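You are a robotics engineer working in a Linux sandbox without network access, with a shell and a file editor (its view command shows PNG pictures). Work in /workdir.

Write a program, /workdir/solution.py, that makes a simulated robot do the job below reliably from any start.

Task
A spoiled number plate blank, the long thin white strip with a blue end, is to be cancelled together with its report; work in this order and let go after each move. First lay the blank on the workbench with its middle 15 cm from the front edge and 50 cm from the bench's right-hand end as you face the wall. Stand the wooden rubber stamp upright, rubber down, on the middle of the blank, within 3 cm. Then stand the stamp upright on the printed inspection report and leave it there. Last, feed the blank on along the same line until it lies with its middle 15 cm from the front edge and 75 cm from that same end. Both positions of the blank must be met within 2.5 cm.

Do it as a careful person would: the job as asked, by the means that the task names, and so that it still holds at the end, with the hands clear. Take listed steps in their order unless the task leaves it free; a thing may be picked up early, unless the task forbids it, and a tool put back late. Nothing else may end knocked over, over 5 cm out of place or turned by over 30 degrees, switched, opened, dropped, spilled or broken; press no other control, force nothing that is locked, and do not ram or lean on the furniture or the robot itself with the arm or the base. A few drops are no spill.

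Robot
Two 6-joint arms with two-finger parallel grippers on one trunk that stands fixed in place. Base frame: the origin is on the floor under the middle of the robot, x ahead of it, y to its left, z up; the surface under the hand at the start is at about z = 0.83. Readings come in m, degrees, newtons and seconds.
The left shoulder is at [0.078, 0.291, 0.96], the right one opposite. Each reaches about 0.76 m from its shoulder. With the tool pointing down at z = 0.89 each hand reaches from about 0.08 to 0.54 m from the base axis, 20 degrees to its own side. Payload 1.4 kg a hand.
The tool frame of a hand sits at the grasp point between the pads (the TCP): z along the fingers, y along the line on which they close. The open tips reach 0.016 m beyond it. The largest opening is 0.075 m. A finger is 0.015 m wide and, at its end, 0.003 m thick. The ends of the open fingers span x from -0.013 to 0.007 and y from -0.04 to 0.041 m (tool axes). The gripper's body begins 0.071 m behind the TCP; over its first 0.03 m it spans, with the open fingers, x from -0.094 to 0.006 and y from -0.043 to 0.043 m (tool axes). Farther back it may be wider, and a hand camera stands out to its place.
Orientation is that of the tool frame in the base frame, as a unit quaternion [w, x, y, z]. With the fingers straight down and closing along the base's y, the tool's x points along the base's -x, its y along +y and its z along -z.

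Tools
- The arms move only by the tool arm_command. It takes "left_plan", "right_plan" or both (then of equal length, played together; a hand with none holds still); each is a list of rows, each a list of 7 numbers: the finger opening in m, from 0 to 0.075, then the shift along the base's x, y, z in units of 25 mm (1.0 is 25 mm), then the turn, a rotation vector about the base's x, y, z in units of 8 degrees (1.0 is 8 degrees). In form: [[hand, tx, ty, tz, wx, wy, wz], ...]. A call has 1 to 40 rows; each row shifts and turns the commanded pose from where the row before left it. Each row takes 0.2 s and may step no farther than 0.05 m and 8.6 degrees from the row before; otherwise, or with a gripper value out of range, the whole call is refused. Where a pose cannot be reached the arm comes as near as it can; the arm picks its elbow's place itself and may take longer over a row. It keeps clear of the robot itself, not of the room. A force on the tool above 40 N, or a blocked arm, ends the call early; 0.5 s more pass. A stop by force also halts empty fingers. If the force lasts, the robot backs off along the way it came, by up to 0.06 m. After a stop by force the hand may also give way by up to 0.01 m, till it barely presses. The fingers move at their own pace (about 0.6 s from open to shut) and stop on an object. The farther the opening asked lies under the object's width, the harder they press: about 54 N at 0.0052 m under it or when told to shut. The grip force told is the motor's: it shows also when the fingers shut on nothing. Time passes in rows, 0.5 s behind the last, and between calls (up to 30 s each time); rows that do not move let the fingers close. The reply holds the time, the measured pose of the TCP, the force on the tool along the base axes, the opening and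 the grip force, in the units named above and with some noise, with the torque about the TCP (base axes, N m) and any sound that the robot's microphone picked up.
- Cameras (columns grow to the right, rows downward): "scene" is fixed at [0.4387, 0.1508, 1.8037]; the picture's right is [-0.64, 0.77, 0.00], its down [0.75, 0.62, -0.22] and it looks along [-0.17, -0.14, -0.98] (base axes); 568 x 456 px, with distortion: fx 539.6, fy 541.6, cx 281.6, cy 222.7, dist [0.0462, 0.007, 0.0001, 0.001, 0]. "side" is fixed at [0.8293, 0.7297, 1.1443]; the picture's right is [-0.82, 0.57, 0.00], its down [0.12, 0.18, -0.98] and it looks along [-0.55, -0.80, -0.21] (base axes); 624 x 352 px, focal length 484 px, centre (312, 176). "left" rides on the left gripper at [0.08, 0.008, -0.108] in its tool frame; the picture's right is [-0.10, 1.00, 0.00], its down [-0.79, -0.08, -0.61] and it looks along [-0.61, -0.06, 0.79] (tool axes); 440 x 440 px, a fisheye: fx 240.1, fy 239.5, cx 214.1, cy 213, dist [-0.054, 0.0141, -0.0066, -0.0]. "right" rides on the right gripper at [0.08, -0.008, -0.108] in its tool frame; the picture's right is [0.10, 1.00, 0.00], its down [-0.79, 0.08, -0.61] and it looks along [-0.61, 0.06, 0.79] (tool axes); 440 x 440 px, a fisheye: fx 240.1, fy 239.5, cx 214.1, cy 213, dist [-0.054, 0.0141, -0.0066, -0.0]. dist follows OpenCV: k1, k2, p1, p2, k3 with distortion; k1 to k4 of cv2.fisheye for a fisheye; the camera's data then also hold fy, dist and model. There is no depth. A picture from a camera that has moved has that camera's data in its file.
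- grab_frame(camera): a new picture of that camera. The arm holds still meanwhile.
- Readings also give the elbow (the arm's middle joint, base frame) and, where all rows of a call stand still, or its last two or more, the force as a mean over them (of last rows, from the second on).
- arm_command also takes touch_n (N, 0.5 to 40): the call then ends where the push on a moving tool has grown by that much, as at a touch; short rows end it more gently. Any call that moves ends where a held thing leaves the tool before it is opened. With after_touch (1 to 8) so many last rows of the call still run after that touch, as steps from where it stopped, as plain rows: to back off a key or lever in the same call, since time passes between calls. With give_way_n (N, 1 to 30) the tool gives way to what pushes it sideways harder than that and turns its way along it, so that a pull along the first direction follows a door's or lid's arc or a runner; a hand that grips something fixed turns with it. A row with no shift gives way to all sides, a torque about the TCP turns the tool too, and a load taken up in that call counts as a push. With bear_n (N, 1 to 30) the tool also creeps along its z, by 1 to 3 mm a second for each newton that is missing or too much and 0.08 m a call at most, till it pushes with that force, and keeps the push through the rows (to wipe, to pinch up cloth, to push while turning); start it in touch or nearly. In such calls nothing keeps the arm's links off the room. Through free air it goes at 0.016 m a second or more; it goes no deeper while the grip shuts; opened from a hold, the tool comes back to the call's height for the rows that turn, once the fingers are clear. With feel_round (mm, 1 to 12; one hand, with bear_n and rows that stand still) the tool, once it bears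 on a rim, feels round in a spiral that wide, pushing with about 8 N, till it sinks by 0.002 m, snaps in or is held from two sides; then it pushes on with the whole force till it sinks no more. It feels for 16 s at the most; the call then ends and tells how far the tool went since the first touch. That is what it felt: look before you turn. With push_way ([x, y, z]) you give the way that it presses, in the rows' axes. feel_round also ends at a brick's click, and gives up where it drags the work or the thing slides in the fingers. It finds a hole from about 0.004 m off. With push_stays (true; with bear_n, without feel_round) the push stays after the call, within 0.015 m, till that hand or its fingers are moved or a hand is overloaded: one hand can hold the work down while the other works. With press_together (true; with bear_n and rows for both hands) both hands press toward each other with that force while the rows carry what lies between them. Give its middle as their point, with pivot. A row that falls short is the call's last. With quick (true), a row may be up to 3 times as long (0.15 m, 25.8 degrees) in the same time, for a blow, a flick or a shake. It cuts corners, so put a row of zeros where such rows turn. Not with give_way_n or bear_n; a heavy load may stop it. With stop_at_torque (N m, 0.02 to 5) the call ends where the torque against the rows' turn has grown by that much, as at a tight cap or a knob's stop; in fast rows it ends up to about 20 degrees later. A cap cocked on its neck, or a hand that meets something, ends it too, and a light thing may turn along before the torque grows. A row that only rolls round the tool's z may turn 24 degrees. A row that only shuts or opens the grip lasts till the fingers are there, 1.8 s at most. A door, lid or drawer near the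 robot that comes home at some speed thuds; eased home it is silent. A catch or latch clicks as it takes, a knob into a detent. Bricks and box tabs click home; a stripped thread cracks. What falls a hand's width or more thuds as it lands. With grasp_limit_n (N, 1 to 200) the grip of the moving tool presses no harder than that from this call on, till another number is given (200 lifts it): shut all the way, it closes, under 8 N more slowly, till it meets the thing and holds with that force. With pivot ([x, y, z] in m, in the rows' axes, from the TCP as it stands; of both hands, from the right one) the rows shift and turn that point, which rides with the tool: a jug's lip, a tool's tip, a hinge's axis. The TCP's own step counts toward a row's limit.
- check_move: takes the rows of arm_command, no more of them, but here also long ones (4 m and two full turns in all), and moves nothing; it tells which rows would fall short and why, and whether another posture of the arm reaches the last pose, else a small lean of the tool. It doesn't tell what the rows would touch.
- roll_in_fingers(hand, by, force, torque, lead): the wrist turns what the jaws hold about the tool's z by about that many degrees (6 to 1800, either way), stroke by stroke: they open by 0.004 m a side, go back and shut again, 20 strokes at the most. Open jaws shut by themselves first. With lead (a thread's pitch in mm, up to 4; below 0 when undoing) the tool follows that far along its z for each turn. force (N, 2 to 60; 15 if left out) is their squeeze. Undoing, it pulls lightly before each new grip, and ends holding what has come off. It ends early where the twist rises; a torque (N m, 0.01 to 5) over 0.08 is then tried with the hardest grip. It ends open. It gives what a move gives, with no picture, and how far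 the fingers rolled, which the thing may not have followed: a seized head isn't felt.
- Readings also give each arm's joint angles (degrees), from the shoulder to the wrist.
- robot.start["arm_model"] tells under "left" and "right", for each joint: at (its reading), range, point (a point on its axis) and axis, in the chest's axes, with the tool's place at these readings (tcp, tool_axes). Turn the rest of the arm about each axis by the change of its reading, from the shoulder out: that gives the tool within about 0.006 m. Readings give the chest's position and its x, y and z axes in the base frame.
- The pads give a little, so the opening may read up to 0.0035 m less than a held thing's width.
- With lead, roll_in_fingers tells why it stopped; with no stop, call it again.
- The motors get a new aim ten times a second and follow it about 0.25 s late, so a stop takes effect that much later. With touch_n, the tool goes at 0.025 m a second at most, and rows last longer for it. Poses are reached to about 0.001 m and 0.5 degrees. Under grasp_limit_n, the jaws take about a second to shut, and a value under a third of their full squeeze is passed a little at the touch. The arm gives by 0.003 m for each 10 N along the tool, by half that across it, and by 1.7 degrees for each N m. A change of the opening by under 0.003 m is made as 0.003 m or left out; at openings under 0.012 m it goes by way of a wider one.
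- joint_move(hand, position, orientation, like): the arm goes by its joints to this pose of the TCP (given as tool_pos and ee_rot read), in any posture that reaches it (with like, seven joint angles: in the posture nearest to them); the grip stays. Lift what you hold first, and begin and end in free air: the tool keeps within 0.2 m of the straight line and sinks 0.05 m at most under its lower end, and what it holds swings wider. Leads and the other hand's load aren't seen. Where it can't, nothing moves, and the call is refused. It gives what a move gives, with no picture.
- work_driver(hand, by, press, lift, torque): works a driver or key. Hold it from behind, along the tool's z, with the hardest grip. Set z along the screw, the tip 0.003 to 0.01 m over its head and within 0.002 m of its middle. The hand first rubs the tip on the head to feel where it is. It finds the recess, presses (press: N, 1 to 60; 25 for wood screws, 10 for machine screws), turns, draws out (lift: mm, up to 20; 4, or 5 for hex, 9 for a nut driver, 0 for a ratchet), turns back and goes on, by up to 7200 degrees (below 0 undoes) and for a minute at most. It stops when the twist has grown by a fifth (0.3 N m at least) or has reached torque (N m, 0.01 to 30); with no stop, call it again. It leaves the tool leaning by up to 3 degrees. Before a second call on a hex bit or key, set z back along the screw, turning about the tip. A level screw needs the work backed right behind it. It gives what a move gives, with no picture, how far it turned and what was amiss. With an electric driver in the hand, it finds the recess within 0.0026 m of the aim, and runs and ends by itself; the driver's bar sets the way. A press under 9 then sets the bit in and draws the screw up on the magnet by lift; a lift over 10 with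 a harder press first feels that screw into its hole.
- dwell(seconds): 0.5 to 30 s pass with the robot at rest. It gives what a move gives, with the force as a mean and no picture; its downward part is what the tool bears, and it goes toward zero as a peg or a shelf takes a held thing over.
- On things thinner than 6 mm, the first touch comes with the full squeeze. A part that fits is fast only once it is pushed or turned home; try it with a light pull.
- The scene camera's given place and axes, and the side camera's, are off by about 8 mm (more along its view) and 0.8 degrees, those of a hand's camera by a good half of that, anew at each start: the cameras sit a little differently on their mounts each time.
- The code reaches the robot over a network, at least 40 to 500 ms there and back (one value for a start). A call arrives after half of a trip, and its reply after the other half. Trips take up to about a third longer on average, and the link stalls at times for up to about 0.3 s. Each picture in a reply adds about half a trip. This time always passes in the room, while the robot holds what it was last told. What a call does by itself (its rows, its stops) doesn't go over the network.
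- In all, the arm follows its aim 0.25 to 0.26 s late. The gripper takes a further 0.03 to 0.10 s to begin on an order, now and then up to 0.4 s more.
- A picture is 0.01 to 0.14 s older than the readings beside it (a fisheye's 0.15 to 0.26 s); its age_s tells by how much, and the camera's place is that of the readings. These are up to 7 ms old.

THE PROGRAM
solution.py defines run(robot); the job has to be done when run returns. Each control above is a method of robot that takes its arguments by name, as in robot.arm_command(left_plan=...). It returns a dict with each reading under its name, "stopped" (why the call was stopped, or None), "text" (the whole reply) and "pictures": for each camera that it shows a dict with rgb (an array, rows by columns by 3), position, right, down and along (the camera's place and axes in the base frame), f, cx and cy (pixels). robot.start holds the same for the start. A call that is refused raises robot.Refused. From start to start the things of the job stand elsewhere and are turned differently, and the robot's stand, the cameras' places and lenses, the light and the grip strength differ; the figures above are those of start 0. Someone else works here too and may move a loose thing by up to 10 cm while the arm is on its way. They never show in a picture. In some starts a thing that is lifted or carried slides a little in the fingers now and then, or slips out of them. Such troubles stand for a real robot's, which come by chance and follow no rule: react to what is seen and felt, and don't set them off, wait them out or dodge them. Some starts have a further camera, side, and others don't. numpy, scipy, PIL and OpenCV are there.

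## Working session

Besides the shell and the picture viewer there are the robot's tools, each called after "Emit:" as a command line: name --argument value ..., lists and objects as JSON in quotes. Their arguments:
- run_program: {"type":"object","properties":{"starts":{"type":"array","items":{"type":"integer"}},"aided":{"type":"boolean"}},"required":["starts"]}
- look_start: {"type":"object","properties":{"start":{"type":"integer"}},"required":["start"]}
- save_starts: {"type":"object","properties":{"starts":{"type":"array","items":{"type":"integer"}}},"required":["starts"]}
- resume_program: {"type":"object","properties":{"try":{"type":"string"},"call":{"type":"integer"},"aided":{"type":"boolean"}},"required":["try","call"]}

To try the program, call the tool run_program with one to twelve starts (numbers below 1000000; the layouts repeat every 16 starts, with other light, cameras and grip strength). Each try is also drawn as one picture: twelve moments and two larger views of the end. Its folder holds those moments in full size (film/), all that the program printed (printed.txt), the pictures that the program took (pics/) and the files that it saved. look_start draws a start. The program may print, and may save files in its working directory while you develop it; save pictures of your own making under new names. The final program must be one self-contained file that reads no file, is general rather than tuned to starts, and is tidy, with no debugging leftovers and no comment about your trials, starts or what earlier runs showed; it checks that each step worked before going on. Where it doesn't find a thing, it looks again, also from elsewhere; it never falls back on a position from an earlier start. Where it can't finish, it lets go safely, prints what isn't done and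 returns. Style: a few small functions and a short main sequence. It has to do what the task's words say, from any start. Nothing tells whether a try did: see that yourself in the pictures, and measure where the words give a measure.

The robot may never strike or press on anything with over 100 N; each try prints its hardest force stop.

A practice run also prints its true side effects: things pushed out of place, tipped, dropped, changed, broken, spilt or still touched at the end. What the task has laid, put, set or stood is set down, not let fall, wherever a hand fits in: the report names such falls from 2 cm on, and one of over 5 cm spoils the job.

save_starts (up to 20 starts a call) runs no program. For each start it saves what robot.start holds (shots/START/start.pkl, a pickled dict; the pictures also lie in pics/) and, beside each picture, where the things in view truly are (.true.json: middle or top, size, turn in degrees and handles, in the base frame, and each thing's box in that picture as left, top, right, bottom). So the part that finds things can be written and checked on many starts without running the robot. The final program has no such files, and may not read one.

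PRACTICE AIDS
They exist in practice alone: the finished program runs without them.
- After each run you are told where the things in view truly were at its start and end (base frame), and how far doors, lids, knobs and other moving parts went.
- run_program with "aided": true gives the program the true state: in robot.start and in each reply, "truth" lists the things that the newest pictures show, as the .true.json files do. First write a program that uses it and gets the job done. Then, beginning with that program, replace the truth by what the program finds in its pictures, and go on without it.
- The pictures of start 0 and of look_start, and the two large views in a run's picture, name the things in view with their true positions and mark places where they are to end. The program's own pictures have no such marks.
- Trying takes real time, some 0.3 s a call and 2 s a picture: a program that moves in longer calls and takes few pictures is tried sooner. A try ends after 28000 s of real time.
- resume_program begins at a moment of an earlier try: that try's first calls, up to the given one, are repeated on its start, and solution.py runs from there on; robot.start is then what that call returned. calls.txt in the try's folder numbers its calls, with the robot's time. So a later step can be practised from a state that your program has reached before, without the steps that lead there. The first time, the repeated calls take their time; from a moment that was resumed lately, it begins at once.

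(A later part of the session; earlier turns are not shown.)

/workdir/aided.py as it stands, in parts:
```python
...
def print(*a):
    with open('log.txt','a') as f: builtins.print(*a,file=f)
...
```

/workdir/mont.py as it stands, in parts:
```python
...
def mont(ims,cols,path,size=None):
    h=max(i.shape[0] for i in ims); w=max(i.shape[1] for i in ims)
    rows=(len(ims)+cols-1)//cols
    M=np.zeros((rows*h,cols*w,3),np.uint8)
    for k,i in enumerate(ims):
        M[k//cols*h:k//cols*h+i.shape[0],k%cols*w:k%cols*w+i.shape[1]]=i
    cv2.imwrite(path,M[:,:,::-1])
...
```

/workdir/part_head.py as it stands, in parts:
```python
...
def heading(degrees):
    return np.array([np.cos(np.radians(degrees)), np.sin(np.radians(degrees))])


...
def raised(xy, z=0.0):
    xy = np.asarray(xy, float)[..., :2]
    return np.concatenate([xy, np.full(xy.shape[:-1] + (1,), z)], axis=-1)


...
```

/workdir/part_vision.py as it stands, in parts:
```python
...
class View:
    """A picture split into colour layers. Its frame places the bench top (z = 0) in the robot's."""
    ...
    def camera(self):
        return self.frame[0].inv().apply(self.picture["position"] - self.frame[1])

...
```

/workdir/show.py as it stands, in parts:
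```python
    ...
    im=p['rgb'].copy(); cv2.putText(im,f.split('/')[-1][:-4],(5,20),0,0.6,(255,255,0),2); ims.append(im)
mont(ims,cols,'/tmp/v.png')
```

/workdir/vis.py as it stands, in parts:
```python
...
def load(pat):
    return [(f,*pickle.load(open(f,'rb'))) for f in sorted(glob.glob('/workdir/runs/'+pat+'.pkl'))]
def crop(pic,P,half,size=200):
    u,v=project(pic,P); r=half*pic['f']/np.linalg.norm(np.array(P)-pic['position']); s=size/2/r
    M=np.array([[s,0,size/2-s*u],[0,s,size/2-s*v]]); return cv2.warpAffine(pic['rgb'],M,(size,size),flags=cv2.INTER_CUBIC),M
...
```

```bash
cd /workdir && ls runs runs/006_start9 runs/005_start0 && python3 -c "
from vis import *
f,p,T,g=load('006_start9/p*_left_pre')[0]
for k,v in T.items(): print(k,v)
print({k:v for k,v in p.items() if k!='rgb'})
"
```

```text
runs:
002_start0
003_start0
004_start6
005_start0
005_start1
005_start2
005_start3
005_start4
005_start5
005_start7
005_start8
006_start10
006_start11
006_start12
006_start13
006_start14
006_start15
006_start9

runs/005_start0:
calls.txt
film
film.png
log.txt
p00_right_corner.pkl
p01_left_edge.pkl
p02_left_park.pkl
p03_right_park.pkl
p04_scene_park.pkl
p05_right_blank.pkl
p06_left_hover.pkl
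p07_right_hover.pkl
p08_right_blank.pkl
p09_left_stamp.pkl
p10_left_pre.pkl
p11_left_at.pkl
p12_left_held.pkl
p13_left_placed.pkl
p14_right_report.pkl
p15_right_stamp.pkl
p16_right_pre.pkl
p17_right_at.pkl
p18_right_held.pkl
p19_right_placed.pkl
p20_right_blank.pkl
p21_left_hover.pkl
p22_right_hover.pkl
p23_left_blank.pkl
p24_left_hover.pkl
p25_right_hover.pkl
p26_left_blank.pkl
p27_scene_end.pkl
pics
printed.txt
solution.py

runs/006_start9:
calls.txt
film
film.png
log.txt
p00_right_corner.pkl
p01_scene_blank.pkl
p02_left_hover.pkl
p03_right_hover.pkl
p04_scene_blank.pkl
p05_left_hover.pkl
p06_right_hover.pkl
p07_scene_blank.pkl
p08_right_gap0.pkl
p09_right_gap1.pkl
p10_right_gap2.pkl
p11_left_mid0.pkl
p12_left_mid1.pkl
p13_left_stamp.pkl
p14_left_pre.pkl
pics
printed.txt
solution.py
plate blank {'name': 'plate blank', 'centre': [0.443, -0.148, 0.831], 'size': [0.52, 0.11, 0.001], 'yaw': -90.0, 'tilt': 0, 'foot_top_z': [0.83, 0.831]}
workbench top {'name': 'workbench top', 'top': [0.655, 0.15, 0.83], 'size': [1.54, 0.68], 'yaw': -90.0}
rubber stamp {'name': 'rubber stamp', 'centre': [0.619, 0.409, 0.869], 'size': [0.062, 0.032, 0.078], 'yaw': -90.0, 'tilt': 0, 'foot_top_z': [0.83, 0.908], 'handles': [[0.619, 0.409, 0.891]]}
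report sheet {'name': 'report sheet', 'centre': [0.68, -0.07, 0.83], 'corners': [[0.782, -0.22, 0.831], [0.788, 0.076, 0.831], [0.578, 0.08, 0.83], [0.572, -0.217, 0.83]], 'top_z': 0.831, 'own_corners': [[0.572, -0.217, 0.83], [0.782, -0.22, 0.831], [0.788, 0.076, 0.831], [0.578, 0.08, 0.83]], 'lies_open': 1.0}
workbench drawer lock {'name': 'workbench drawer lock', 'centre': [0.332, 0.222, 0.69], 'handles': [[0.309, 0.222, 0.69]], 'moves': 'turns', 'axis': [-1.0, 0.0, 0.0], 'pivot': [0.34, 0.222, 0.69], 'now': 90.0, 'shut_open': [0.0, 90.0]}
pen {'name': 'pen', 'centre': [0.595, 0.2, 0.834], 'size': [0.138, 0.009, 0.009], 'yaw': -85.0, 'tilt': 0, 'foot_top_z': [0.83, 0.839]}
diagnostic adapter {'name': 'diagnostic adapter', 'centre': [0.69, 0.22, 0.855], 'size': [0.08, 0.046, 0.05], 'yaw': -82.0, 'tilt': 0, 'foot_top_z': [0.83, 0.88]}
workbench right drawer {'name': 'workbench right drawer', 'centre': [0.51, -0.075, 0.654], 'handles': [[0.293, -0.075, 0.718]], 'moves': 'slides', 'axis': [-1.0, 0.0, 0.0], 'now': 0.0, 'shut_open': [0.0, 0.44]}
computer power key {'name': 'computer power key', 'centre': [0.642, -0.395, 0.989], 'handles': [[0.638, -0.395, 0.989]], 'moves': 'slides', 'axis': [1.0, 0.0, 0.0], 'now': -0.0, 'shut_open': [0.0, 0.004]}
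socket {'name': 'socket', 'centre': [0.62, -0.58, 0.849], 'size': [0.026, 0.026, 0.038], 'yaw': -70.0, 'tilt': 0, 'foot_top_z': [0.83, 0.868]}
car key {'name': 'car key', 'centre': [0.646, -0.283, 0.837], 'size': [0.148, 0.032, 0.015], 'yaw': -10.0, 'tilt': 0, 'foot_top_z': [0.83, 0.845]}
small computer {'name': 'small computer', 'centre': [0.75, -0.395, 0.99], 'size': [0.115, 0.2, 0.32], 'yaw': -90.0, 'tilt': 0, 'foot_top_z': [0.83, 1.15]}
knee pad {'name': 'knee pad', 'centre': [0.12, 0.825, 0.855], 'corners': [[0.196, 0.747, 0.856], [0.165, 0.924, 0.857], [0.045, 0.903, 0.857], [0.076, 0.726, 0.856]], 'top_z': 0.876}
tread gauge {'name': 'tread gauge', 'centre': [0.614, 0.66, 0.836], 'size': [0.096, 0.056, 0.013], 'yaw': -60.0, 'tilt': 0, 'foot_top_z': [0.83, 0.843]}
workbench left drawer {'name': 'workbench left drawer', 'centre': [0.51, 0.512, 0.654], 'handles': [[0.293, 0.512, 0.718]], 'moves': 'slides', 'axis': [-1.0, 0.0, 0.0], 'now': 0.0, 'shut_open': [0.0, 0.44]}
adapter dock {'name': 'adapter dock', 'centre': [0.72, 0.38, 0.846], 'size': [0.12, 0.085, 0.032], 'yaw': -90.0, 'tilt': 0, 'foot_top_z': [0.83, 0.862]}
remote control {'name': 'remote control', 'centre': [0.72, 0.52, 0.838], 'size': [0.044, 0.16, 0.017], 'yaw': -90.0, 'tilt': 0, 'foot_top_z': [0.83, 0.847]}
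sanitiser pump {'name': 'sanitiser pump', 'centre': [0.839, -0.01, 1.015], 'handles': [[0.85, -0.01, 1.023]], 'moves': 'slides', 'axis': [0.0, 0.0, -1.0], 'now': -0.0, 'shut_open': [0.0, 0.013]}
sanitiser bottle {'name': 'sanitiser bottle', 'centre': [0.85, -0.01, 0.907], 'size': [0.075, 0.06, 0.155], 'yaw': -90.0, 'tilt': 0, 'foot_top_z': [0.83, 0.985]}
remote power key {'name': 'remote power key', 'centre': [0.772, 0.52, 0.851], 'handles': [[0.772, 0.52, 0.855]], 'moves': 'slides', 'axis': [0.0, 0.0, -1.0], 'now': -0.0, 'shut_open': [0.0, 0.004]}
spanner {'name': 'spanner', 'centre': [0.742, 0.76, 0.833], 'size': [0.268, 0.04, 0.007], 'yaw': 6.0, 'tilt': 0, 'foot_top_z': [0.83, 0.837]}
dock lead {'name': 'dock lead', 'centre': [0.914, 0.645, 1.055], 'corners': [[0.942, 0.74, 1.492], [0.912, 0.74, 1.467], [0.765, 0.38, 0.836], [0.811, 0.392, 0.834]], 'top_z': 1.492}
{'position': array([0.4512, 0.3841, 1.0018]), 'right': array([-0.116 ,  0.9911,  0.0663]), 'down': array([ 0.1973, -0.0424,  0.9794]), 'along': array([ 0.9734,  0.1267, -0.1906]), 'f': 240.1, 'cx': 214.1, 'cy': 213.0, 'fy': 239.5, 'dist': array([-0.054 ,  0.0141, -0.0066, -0.    ]), 'model': 'fisheye', 'age_s': 0.237}
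```

View /workdir/start0/pics/000_scene.png

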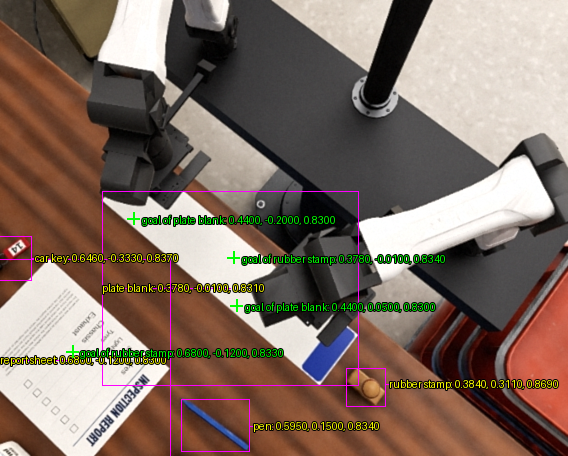

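```bash
cd /workdir && cat > /tmp/a.py <<'E'
import sys; sys.path.insert(0,'/workdir')
from vis import *; from mont import mont
ims=[]
for f,p,T,g in load('00[56]_start*/p*_pre')[:24]:
    s=T['rubber stamp']; im,M=crop(p,s['centre'],0.06,300)
    cv2.putText(im,f.split('/')[-2][4:]+' '+f.split('/')[-1][:9],(3,14),0,0.45,(255,255,0),1); ims.append(im)
mont(ims,6,'/tmp/v.png')
E
python3 /tmp/a.py; ls runs/*/ | grep -c pre; tail -5 runs/006_start9/log.txt; cat runs/006_start9/printed.txt
```

```text
36
pitch 41
  l 61.2 [0.5804 0.4015 0.97  ] err [ 3. -1.  7.] 0.6 F [2.0, 1.4, 2.7] w 0.0751 
  l 62.0 [0.5804 0.4015 0.9683] err [ 2. -0.  6.] 0.6 F [1.5, 1.1, 1.9] w 0.0751 
   moved spanner [0.742, 0.76, 0.833] [0.742, 0.81, 0.833] 4.0 0 64.5
  l 64.5 [0.619 0.409 0.893] err [-1. -1.  0.] 0.5 F [-5.9, -0.6, 0.3] w 0.0751 
Traceback (most recent call last):
  File "solution.py", line 148, in run
    carry(g,'left',g.at('plate blank')); e=g.at('rubber stamp')-g.at('plate blank'); print('STAMP',e)
    ~~~~~^^^^^^^^^^^^^^^^^^^^^^^^^^^^^^
  File "solution.py", line 112, in carry
    g.settle(h,K,O); g.pic(h,'at')
                     ~~~~~^^^^^^^^
  File "solution.py", line 58, in pic
    rep=s.upd(s.r.grab_frame(camera=c)); p=rep['pictures'][c]
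  File "solution.py", line 28, in upd
    if o and 'centre' in t and t['name']!='socket' and np.linalg.norm(np.subtract(t['centre'],o['centre']))>0.006: print('   moved',t['name'],o['centre'],t['centre'],t.get('yaw'),t.get('tilt'),rep['clock'])
                                                                                                                                                                                                 ~~~^^^^^^^^^
KeyError: 'clock'
```

View /tmp/v.png

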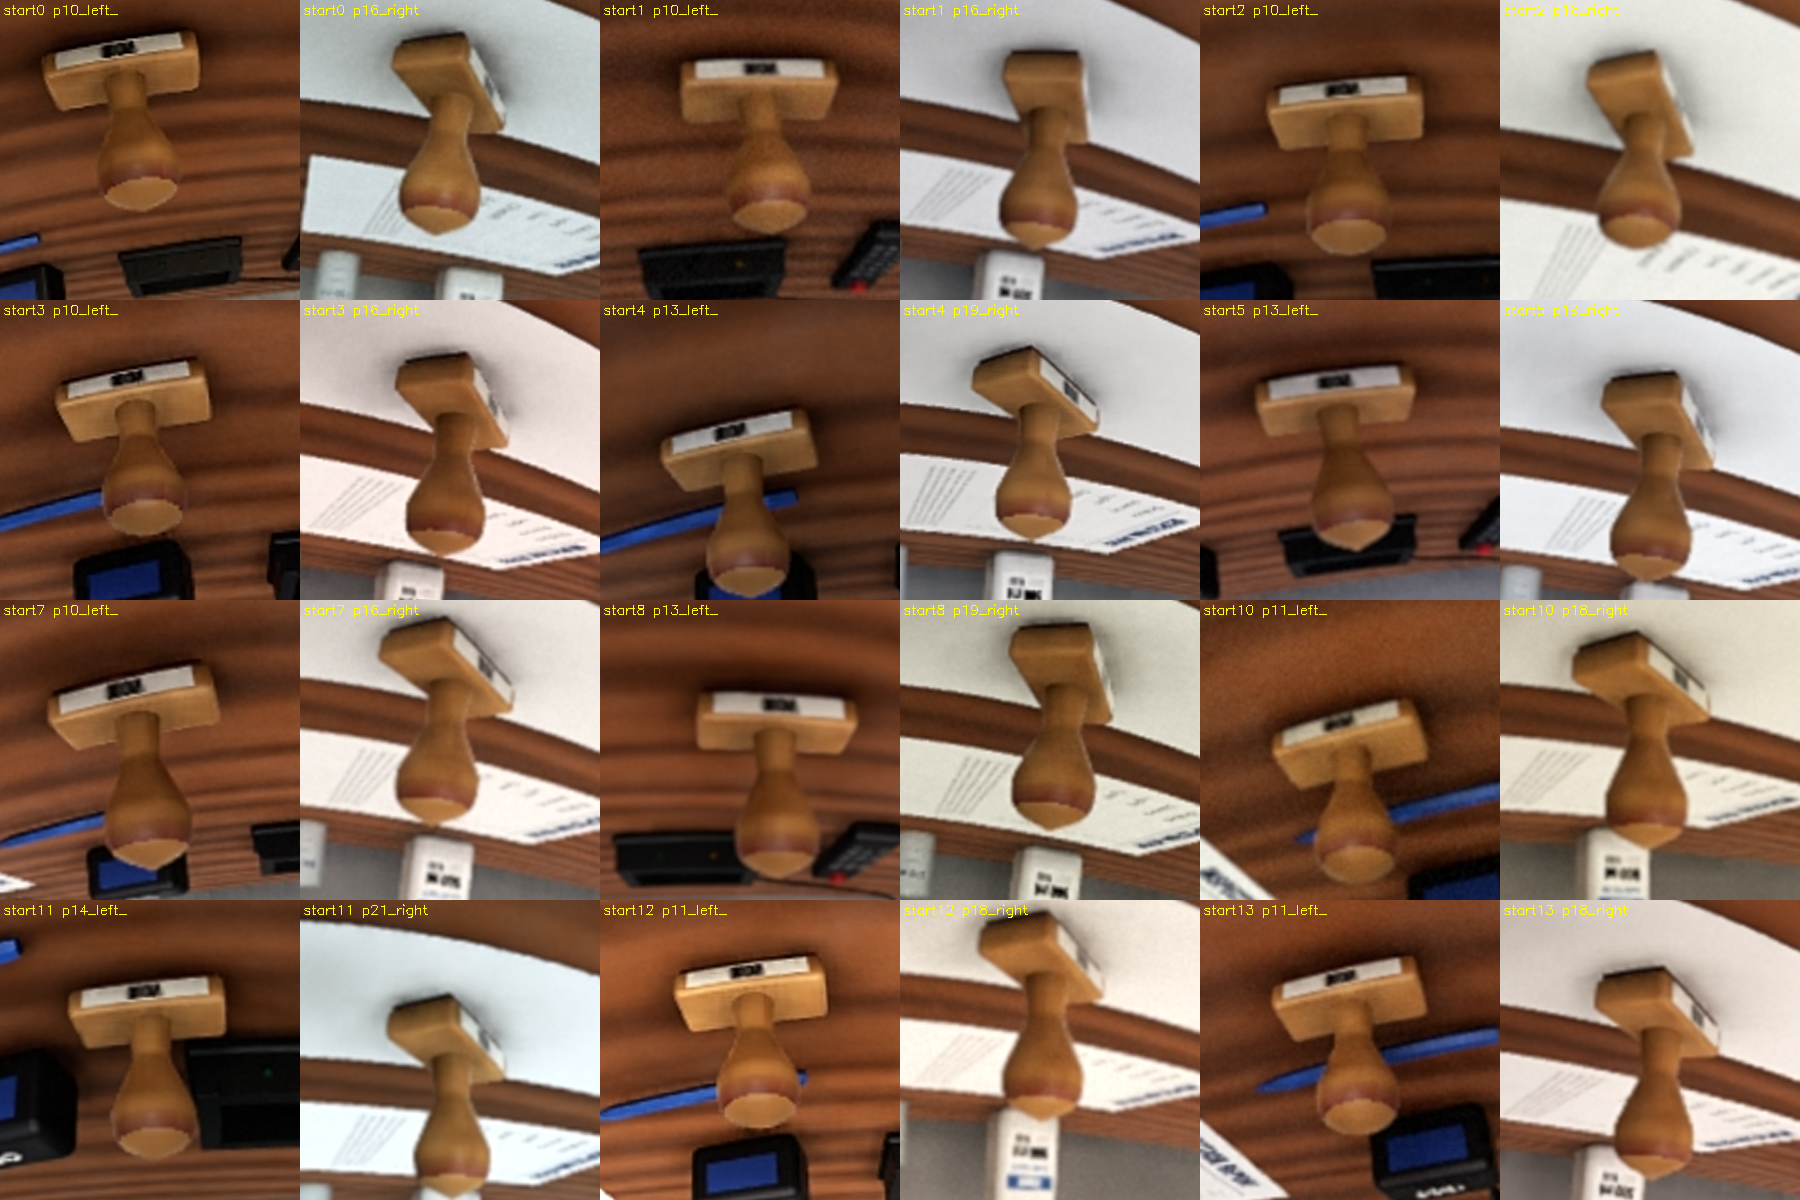

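```bash
cd /workdir && cat > part_stamp.py <<'E'


# ---------------------------------------------------------------- the stamp

KNOB = 0.061                                    # height of the knob's widest part
PROFILE = [(0.020, 0.007), (0.034, 0.007), (0.052, 0.0135), (0.058, 0.015), (0.063, 0.015),
           (0.071, 0.011), (0.078, 0.002)]      # height and radius of the handle
RINGS = np.array([raised(r * heading(np.arange(0, 360, 30)).T, z) for z, r in PROFILE])
BASE = np.array([(x, y, z) for z in (0.004, 0.02) for x in (-0.031, 0.031) for y in (-0.016, 0.016)])
LABEL = np.array([(x, 0.016, z) for z in (0.006, 0.017) for x in (-0.025, 0.025)])


def stamp_parts(eye):
    """The stamp's convex parts from back to front, seen from `eye`, and whether each is bare wood."""
    parts = [(BASE, 1)] + [(LABEL, 0)] * int(eye[1] > LABEL[0, 1])
    return parts + [(RINGS[i:i + 2].reshape(-1, 3), int(i != 4)) for i in range(len(RINGS) - 1)]


def stamp_overlap(view, foot, turn, window):
    """How well the wood of a stamp so placed covers the tan of the picture, from 0 to 1."""
    corner, zoom, tan = window
    parts = stamp_parts(turn.inv().apply(view.camera() - foot))
    pixels = (view.pixels(foot + turn.apply(np.vstack([p for p, _ in parts]))) - corner) * zoom
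    drawn = np.zeros(tan.shape, np.uint8)
    for (_, wood), points in zip(parts, np.split(pixels, np.cumsum([len(p) for p, _ in parts]))):
        cv2.fillConvexPoly(drawn, cv2.convexHull(np.int32(points * 16)), wood, shift=4)
    shared = tan[drawn > 0].sum()
    return shared / (tan.sum() + np.count_nonzero(drawn) - shared + 1)


def cut_out(view, point, half=0.075, size=240):
    """The tan layer around a point, enlarged: its corner in the picture, the zoom and the cut-out."""
    zoom = size / 2 / (half * view.picture["f"] / np.linalg.norm(view.camera() - point))
    corner = view.pixels(point) - size / 2 / zoom
    return corner, zoom, cv2.warpAffine(view.tan, np.c_[zoom * np.eye(2), -zoom * corner], (size, size))
E
cat part_head.py part_vision.py part_stamp.py > V.py
cat > /tmp/b.py <<'E'
import sys; sys.path.insert(0,'/workdir')
from vis import load,crop; from mont import mont
import V; from V import *
from scipy.optimize import minimize
import time
def fit(v,x0,w):
    sc=np.array([0.01,0.01,0.01,15])
    f=lambda x:-stamp_overlap(v,(x0+x*sc)[:3],Rot.from_euler('z',(x0+x*sc)[3],degrees=True),w)
    x=np.zeros(4)
    for k in (1,0.3):
        r=minimize(f,x,method='Nelder-Mead',options=dict(initial_simplex=x+k*np.vstack([np.zeros(4),np.eye(4)]),xatol=0.02,fatol=1e-3)); x=r.x
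    return x0+x*sc,-r.fun
ims=[];D=[]
for f,p,T,g in load('00[56]_start*/p*_pre'):
    s=T['rubber stamp']; v=View(p); c=np.r_[s['centre'][:2],0]; w=cut_out(v,c+[0,0,0.04]); t=time.time()
    x,q=max((fit(v,np.r_[c,s['yaw']+a],w) for a in (0,180)),key=lambda r:r[1])
    print(f[14:],((x[:3]-c)*1000).round(0),round(x[3]-s['yaw']),round(q,3),round(time.time()-t,2))
    D.append((v,x,w))
    corner,zoom,tan=w
    im=cv2.warpAffine(p['rgb'],np.c_[zoom*np.eye(2),-zoom*corner],(240,240))
    turn=Rot.from_euler('z',x[3],degrees=True)
    t3=np.repeat((tan*255).astype(np.uint8)[...,None],3,2)
    for P,k in stamp_parts(turn.inv().apply(v.camera()-x[:3])):
        uv=(v.pixels(x[:3]+turn.apply(P))-corner)*zoom
        for I in (im,t3): cv2.polylines(I,[cv2.convexHull(np.int32(uv*16))],True,(0,255,0) if k else (0,0,255),1,shift=4)
    ims+= [im,t3]
mont(ims[:40],8,'/tmp/v.png')
import pickle; pickle.dump(D,open('/tmp/D.pkl','wb'))
E
python3 /tmp/b.py
```

```text
005_start0/p10_left_pre.pkl [ 14.  -6. -19.] 11 0.69 0.07
005_start0/p16_right_pre.pkl [ 6.  0. -3.] 176 0.776 0.06
005_start1/p10_left_pre.pkl [-3.  5. -2.] 185 0.744 0.06
005_start1/p16_right_pre.pkl [14.  3.  0.] 175 0.784 0.05
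005_start2/p10_left_pre.pkl [ 1. -1.  6.] 174 0.763 0.06
005_start2/p16_right_pre.pkl [14.  2. -1.] 179 0.792 0.05
005_start3/p10_left_pre.pkl [-0. -4. -1.] 181 0.735 0.06
005_start3/p16_right_pre.pkl [11.  6.  4.] 176 0.746 0.05
005_start4/p13_left_pre.pkl [17. -8. 15.] 179 0.766 0.08
005_start4/p19_right_pre.pkl [17.  1. -4.] 176 0.751 0.06
005_start5/p13_left_pre.pkl [-1. -2.  2.] 187 0.721 0.06
005_start5/p19_right_pre.pkl [ 9.  7. 14.] 177 0.779 0.06
005_start7/p10_left_pre.pkl [-8. -1. 10.] 185 0.704 0.06
005_start7/p16_right_pre.pkl [ 1. -3. -6.] 169 0.731 0.06
005_start8/p13_left_pre.pkl [ 2. 10. 13.] 175 0.706 0.06
005_start8/p19_right_pre.pkl [ 0.  3. -5.] 174 0.783 0.06
006_start10/p11_left_pre.pkl [13. -3. 13.] 182 0.751 0.07
006_start10/p18_right_pre.pkl [-3. -1.  3.] 181 0.738 0.06
006_start11/p14_left_pre.pkl [ 4. -0.  5.] 175 0.774 0.06
006_start11/p21_right_pre.pkl [19.  9. 19.] 181 0.78 0.07
006_start12/p11_left_pre.pkl [ 0.  2. -4.] 179 0.722 0.06
006_start12/p18_right_pre.pkl [ 1. -1. -9.] 180 0.726 0.06
006_start13/p11_left_pre.pkl [ 2.  1. -2.] 179 0.732 0.06
006_start13/p18_right_pre.pkl [ 4.  6. 14.] 170 0.717 0.06
006_start14/p11_left_pre.pkl [3. 4. 2.] 181 0.717 0.06
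006_start14/p18_right_pre.pkl [ 2. -7. -4.] 173 0.757 0.07
006_start15/p17_left_pre.pkl [ 3.  8. -2.] 170 0.71 0.06
006_start15/p24_right_pre.pkl [-0.  3. 18.] 173 0.735 0.06
006_start9/p14_left_pre.pkl [ 2. -1. -5.] 183 0.788 0.06
```

View /tmp/v.png

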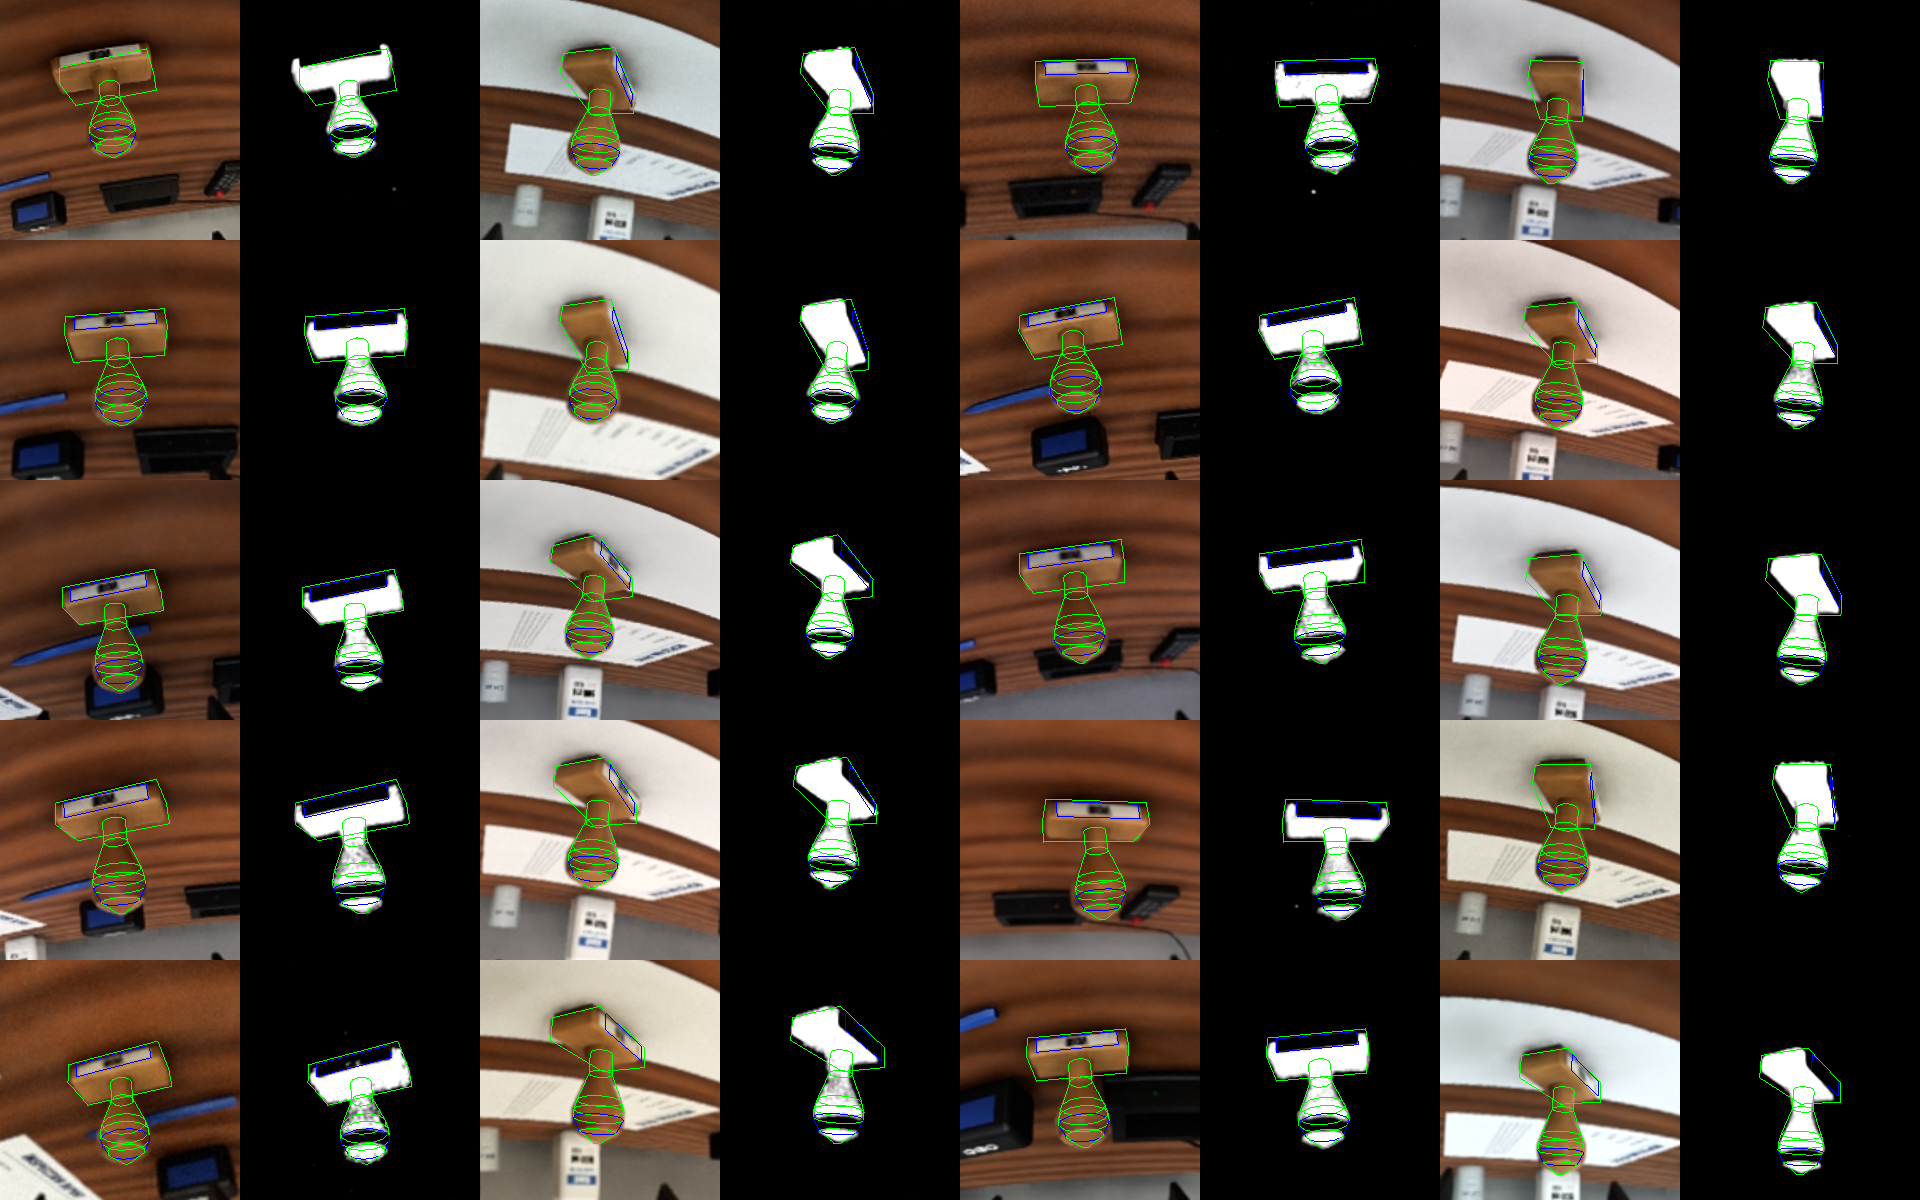

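```bash
cd /workdir && cat > /tmp/c.py <<'E'
import sys,pickle; sys.path.insert(0,'/workdir')
import V; from V import *
from scipy.optimize import minimize
D=pickle.load(open('/tmp/D.pkl','rb'))
def setp(m):
    m=m/1000
    zb0,zb1,rn,zn,z2,r2,z3,r3,z4,r4,z5,r5,r6,lx,l0,l1,bx,by=m
    V.PROFILE=[(zb1,rn),(zn,rn),(z2,r2),(z3,r3),(z4,r4),(z5,r5),(0.078,r6)]
    V.RINGS=np.array([raised(r*heading(np.arange(0,360,30)).T,z) for z,r in V.PROFILE])
    V.BASE=np.array([(x,y,z) for z in (zb0,zb1) for x in (-bx,bx) for y in (-by,by)])
    V.LABEL=np.array([(x,by,z) for z in (l0,l1) for x in (-lx,lx)])
m=np.array([4,20,7,34,52,13.5,58,15,63,15,71,11,2,26,3,19,30.5,15.5])
def sc(v,x,w): return stamp_overlap(v,x[:3],Rot.from_euler('z',x[3],degrees=True),w)
def fit(v,x0,w,ks=(1,0.3)):
    s=np.array([0.01,0.01,0.01,15]); x=np.zeros(4)
    for k in ks:
        r=minimize(lambda x:-sc(v,x0+x*s,w),x,method='Nelder-Mead',options=dict(initial_simplex=x+k*np.vstack([np.zeros(4),np.eye(4)]),xatol=0.02,fatol=1e-3)); x=r.x
    return x0+x*s,-r.fun
X=[d[1] for d in D]; X[0]=X[0]+[0,0,0.015,180]
for it in range(10):
    setp(m); R=[fit(d[0],x,d[2],(0.5,0.2)) for d,x in zip(D,X)]; X=[r[0] for r in R]; best=np.mean([r[1] for r in R])
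    for st in (1,0.4):
      for i in range(len(m)-2):
        for sg in (1,-1):
            while True:
                t=m.copy(); t[i]+=sg*st; setp(t); q=np.mean([sc(d[0],x,d[2]) for d,x in zip(D,X)])
                if q>best+1e-4: m,best=t,q
                else: break
    print(it,round(best,4),m.round(1))
pickle.dump((m,X),open('/tmp/m.pkl','wb'))
E
python3 /tmp/c.py
```

```text
0 0.8029 [ 4.  17.   6.8 41.  56.  13.5 60.  14.  65.  14.  71.4 11.4  0.2 26.
  3.  18.  30.5 15.5]
1 0.8184 [ 5.  17.   6.8 41.  56.  13.5 60.  14.  65.  14.  71.8 11.4  0.2 26.
  3.  17.  30.5 15.5]
2 0.8258 [ 5.  16.4  6.8 41.  56.  13.5 60.  14.  65.  14.  72.2 11.8  0.2 26.
  3.  16.6 30.5 15.5]
3 0.8287 [ 5.  16.4  6.8 41.  56.  13.5 60.  14.  65.  14.  72.2 11.8  0.2 26.
  3.  16.2 30.5 15.5]
4 0.83 [ 5.  16.4  6.8 41.  56.  13.5 60.  14.  65.  14.  72.2 11.8  0.2 26.
  3.  16.2 30.5 15.5]
5 0.8303 [ 5.  16.4  6.8 41.  56.  13.5 60.  14.  65.  14.  72.2 11.8  0.2 26.
  3.  16.2 30.5 15.5]
6 0.8304 [ 5.  16.4  6.8 41.  56.  13.5 60.  14.  65.  14.  72.2 11.8  0.2 26.
  3.  16.2 30.5 15.5]
7 0.8304 [ 5.  16.4  6.8 41.  56.  13.5 60.  14.  65.  14.  72.2 11.8  0.2 26.
  3.  16.2 30.5 15.5]
8 0.8304 [ 5.  16.4  6.8 41.  56.  13.5 60.  14.  65.  14.  72.2 11.8  0.2 26.
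  3.  16.2 30.5 15.5]
9 0.8304 [ 5.  16.4  6.8 41.  56.  13.5 60.  14.  65.  14.  72.2 11.8  0.2 26.
  3.  16.2 30.5 15.5]
```

```bash
cd /workdir && python3 - <<'E'
s=open('part_stamp.py').read()
a=s.index('KNOB =');b=s.index('def stamp_parts')
s=s[:a]+'''KNOB = 0.062                                    # height of the knob's widest part
PROFILE = [(0.0165, 0.007), (0.041, 0.007), (0.056, 0.0135), (0.060, 0.0143), (0.065, 0.0143),
           (0.072, 0.012), (0.078, 0.0)]        # height and radius of the handle
RINGS = np.array([raised(r * heading(np.arange(0, 360, 30)).T, z) for z, r in PROFILE])
BASE = np.array([(x, y, z) for z in (0.005, 0.0165) for x in (-0.0305, 0.0305) for y in (-0.0155, 0.0155)])
LABEL = np.array([(x, 0.0155, z) for z in (0.003, 0.016) for x in (-0.026, 0.026)])


'''+s[b:]
open('part_stamp.py','w').write(s)
E
cat part_head.py part_vision.py part_stamp.py > V.py
cat > /tmp/b.py <<'E'
import sys; sys.path.insert(0,'/workdir')
from vis import load,crop; from mont import mont
import V,glob,os; from V import *
from scipy.optimize import minimize
import time
np.set_printoptions(suppress=True,linewidth=200)
def fit(v,x0,w):
    sc=np.array([0.01,0.01,0.01,15])
    f=lambda x:-stamp_overlap(v,(x0+x*sc)[:3],Rot.from_euler('z',(x0+x*sc)[3],degrees=True),w)
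    x=np.zeros(4)
    for k in (1,0.5,0.3):
        r=minimize(f,x,method='Nelder-Mead',options=dict(initial_simplex=x+k*np.vstack([np.zeros(4),np.eye(4)]),xatol=0.02,fatol=1e-3)); x=r.x
    return x0+x*sc,-r.fun
def draw(v,x,w):
    corner,zoom,tan=w
    im=cv2.warpAffine(v.picture['rgb'],np.c_[zoom*np.eye(2),-zoom*corner],(240,240))
    turn=Rot.from_euler('z',x[3],degrees=True)
    t3=np.repeat((tan*255).astype(np.uint8)[...,None],3,2)
    for P,k in stamp_parts(turn.inv().apply(v.camera()-x[:3])):
        uv=(v.pixels(x[:3]+turn.apply(P))-corner)*zoom
        for I in (t3,): cv2.polylines(I,[cv2.convexHull(np.int32(uv*16))],True,(0,255,0) if k else (0,0,255),1,shift=4)
    return [im,t3]
ims=[]
for d in sorted(glob.glob('/workdir/runs/00[56]*')):
  for h in ('left','right'):
    out=[]
    for tag in ('stamp','pre','at','held'):
        L=load(f'{os.path.basename(d)}/p*_{h}_{tag}')
        if not L: continue
        f,p,T,g=L[0]
        s=T['rubber stamp']; v=View(p); c=np.array(s['centre'])-[0,0,0.869]; w=cut_out(v,c+[0,0,0.04])
        x,q=fit(v,np.r_[c,s['yaw']+180],w)
        out.append(f"{tag} {((x[:3]-c)*1000).round(0).astype(int)} {q:.2f}")
        if tag=='held':
            A=np.array([p['right'],p['down'],p['along']]); k=1 if h=='right' else -1
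            B=np.array([[0.10*k,1,0],[-0.79,0.08*k,-0.61],[-0.61,0.06*k,0.79]]); u,_,vt=np.linalg.svd(B); B=u@vt
            knob=B.T@A@(x[:3]+[0,0,KNOB]-v.camera())+[0.08,-0.008*k,-0.108]
            out.append(f'tool {(knob*1000).round(0)}')
        if len(ims)<40: ims+=draw(v,x,w)
    print(d[14:],h,' | '.join(out))
mont(ims[:40],8,'/tmp/v.png')
E
python3 /tmp/b.py
```

```text
005_start0 left stamp [-11  -4   4] 0.83 | pre [-10  -6  -9] 0.79 | at [-4 -2 -9] 0.77 | held [-5 13 -6] 0.79 | tool [11. -1.  3.]
005_start0 right stamp [  0  -3 -11] 0.84 | pre [ 5  0 -5] 0.86 | at [ 4 -5 -3] 0.85 | held [ 4 -6 -2] 0.84 | tool [ 5. -5.  3.]
005_start1 left stamp [-8  6  1] 0.85 | pre [-1  5 -3] 0.84 | at [-1  2 -3] 0.82 | held [-1  0  1] 0.81 | tool [5. 5. 2.]
005_start1 right stamp [ 14   1 -14] 0.85 | pre [12  2 -1] 0.86 | at [7 1 1] 0.80 | held [8 2 2] 0.79 | tool [-2. -2.  7.]
005_start2 left stamp [ 0 -3  4] 0.85 | pre [ 2 -1  5] 0.85 | at [-2 -3  4] 0.85 | held [ -6 -12  11] 0.77 | tool [-1. -2. -2.]
005_start2 right stamp [ 14   2 -16] 0.82 | pre [14  1 -3] 0.87 | at [ 8 -1  1] 0.88 | held [7 0 2] 0.86 | tool [-2. -3.  4.]
005_start3 left stamp [-2 -4  1] 0.86 | pre [ 1 -4 -2] 0.84 | at [ 2 -1 -2] 0.78 | held [-2 -2  0] 0.77 | tool [ 1. -2.  5.]
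005_start3 right stamp [ 11   5 -15] 0.83 | pre [9 5 2] 0.84 | at [1 3 4] 0.69 | held [24 15 -5] 0.64 | tool [-7.  1. 26.]
005_start4 left stamp [ 26 -12  -4] 0.77 | pre [19 -9 15] 0.84 | at [ 7 -6 12] 0.76 | held [ -3 -31  20] 0.74 | tool [-13.   1.   2.]
005_start4 right stamp [ 10   0 -11] 0.85 | pre [16  0 -6] 0.87 | at [20  3 -3] 0.80 | held [19  0 -2] 0.83 | tool [-5. -2. 15.]
005_start5 left stamp [-3 -4  3] 0.81 | pre [ 3 -3  1] 0.82 | at [ 2  3 -1] 0.66 | held [ 0 -3  3] 0.71 | tool [2. 1. 5.]
005_start5 right stamp [ 15   6 -13] 0.84 | pre [ 7  6 13] 0.86 | at [-2  4 12] 0.69 | held [12 12  7] 0.77 | tool [-10.   2.  10.]
005_start7 left stamp [-4 -1 11] 0.82 | pre [-7 -3  9] 0.83 | at [-5 -2  5] 0.62 | held [-14  -6  14] 0.60 | tool [  2.  -2. -11.]
005_start7 right stamp [-2 -6 -2] 0.84 | pre [-1 -4 -8] 0.84 | at [ 9  0 -9] 0.56 | held [ 3  3 -5] 0.63 | tool [ 7. -2.  7.]
005_start8 left stamp [10  8  1] 0.79 | pre [ 7 11 11] 0.79 | at [9 6 7] 0.56 | held [  4 -15  11] 0.62 | tool [-7.  3. -2.]
005_start8 right stamp [-7  2  0] 0.83 | pre [-3  2 -6] 0.86 | at [-3 -1 -4] 0.65 | held [ 8  4 -9] 0.64 | tool [ 7.  2. 12.]
006_start10 left stamp [18 -2 -1] 0.78 | pre [17 -4 10] 0.80 | at [10 -6  9] 0.78 | held [ -1 -25  14] 0.73 | tool [-14.   2.   4.]
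006_start10 right stamp [-2  2 -3] 0.85 | pre [-2 -2  1] 0.85 | at [12  5 -7] 0.35 | held [-6 -1  2] 0.68 | tool [11. -3.  0.]
006_start11 left stamp [7 0 5] 0.84 | pre [4 0 5] 0.86 | at [ 0 -2  5] 0.84 | held [-1 -9  7] 0.79 | tool [-3.  0.  0.]
006_start11 right stamp [ 30  12 -25] 0.82 | pre [21 10 17] 0.86 | at [ 5  7 15] 0.80 | held [12 11 15] 0.71 | tool [-17.  -2.   2.]
006_start12 left stamp [-6  5  3] 0.86 | pre [ 0  2 -4] 0.84 | at [ 2  2 -4] 0.81 | held [ 3  1 -1] 0.79 | tool [2. 0. 4.]
006_start12 right stamp [-7 -2 -6] 0.84 | pre [  0  -2 -10] 0.83 | at [ 1  0 -8] 0.66 | held [ 3  2 -8] 0.57 | tool [ 6.  0. 10.]
006_start13 left stamp [ 2  2 -4] 0.86 | pre [ 5  1 -4] 0.85 | at [ 5  0 -3] 0.75 | held [ 3 -4  1] 0.81 | tool [-2.  1.  6.]
006_start13 right stamp [ 12  11 -11] 0.83 | pre [ 5  7 11] 0.80 | at [-4  5 10] 0.67 | held [ 0  8 11] 0.55 | tool [-4.  3. -3.]
006_start14 left stamp [1 5 3] 0.84 | pre [4 4 2] 0.84 | at [4 2 1] 0.72 | held [ 2 -9  6] 0.70 | tool [-1.  2.  5.]
006_start14 right stamp [ 0 -8 -2] 0.88 | pre [ 0 -8 -6] 0.88 | at [-1 -7 -4] 0.77 | held [-1 -8 -2] 0.75 | tool [ 5. -7.  0.]
006_start15 left stamp [0 3 0] 0.83 | pre [ 4  8 -2] 0.82 | at [ 4  7 -2] 0.57 | held [ 7 -2  1] 0.75 | tool [2. 4. 5.]
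006_start15 right stamp [10  5 -3] 0.83 | pre [ 0  3 16] 0.81 | at [2 4 8] 0.70 | held [9 5 9] 0.67 | tool [-11.  -1.   4.]
006_start9 left stamp [-2  2 -2] 0.82 | pre [ 0 -1 -4] 0.85
006_start9 right 
```

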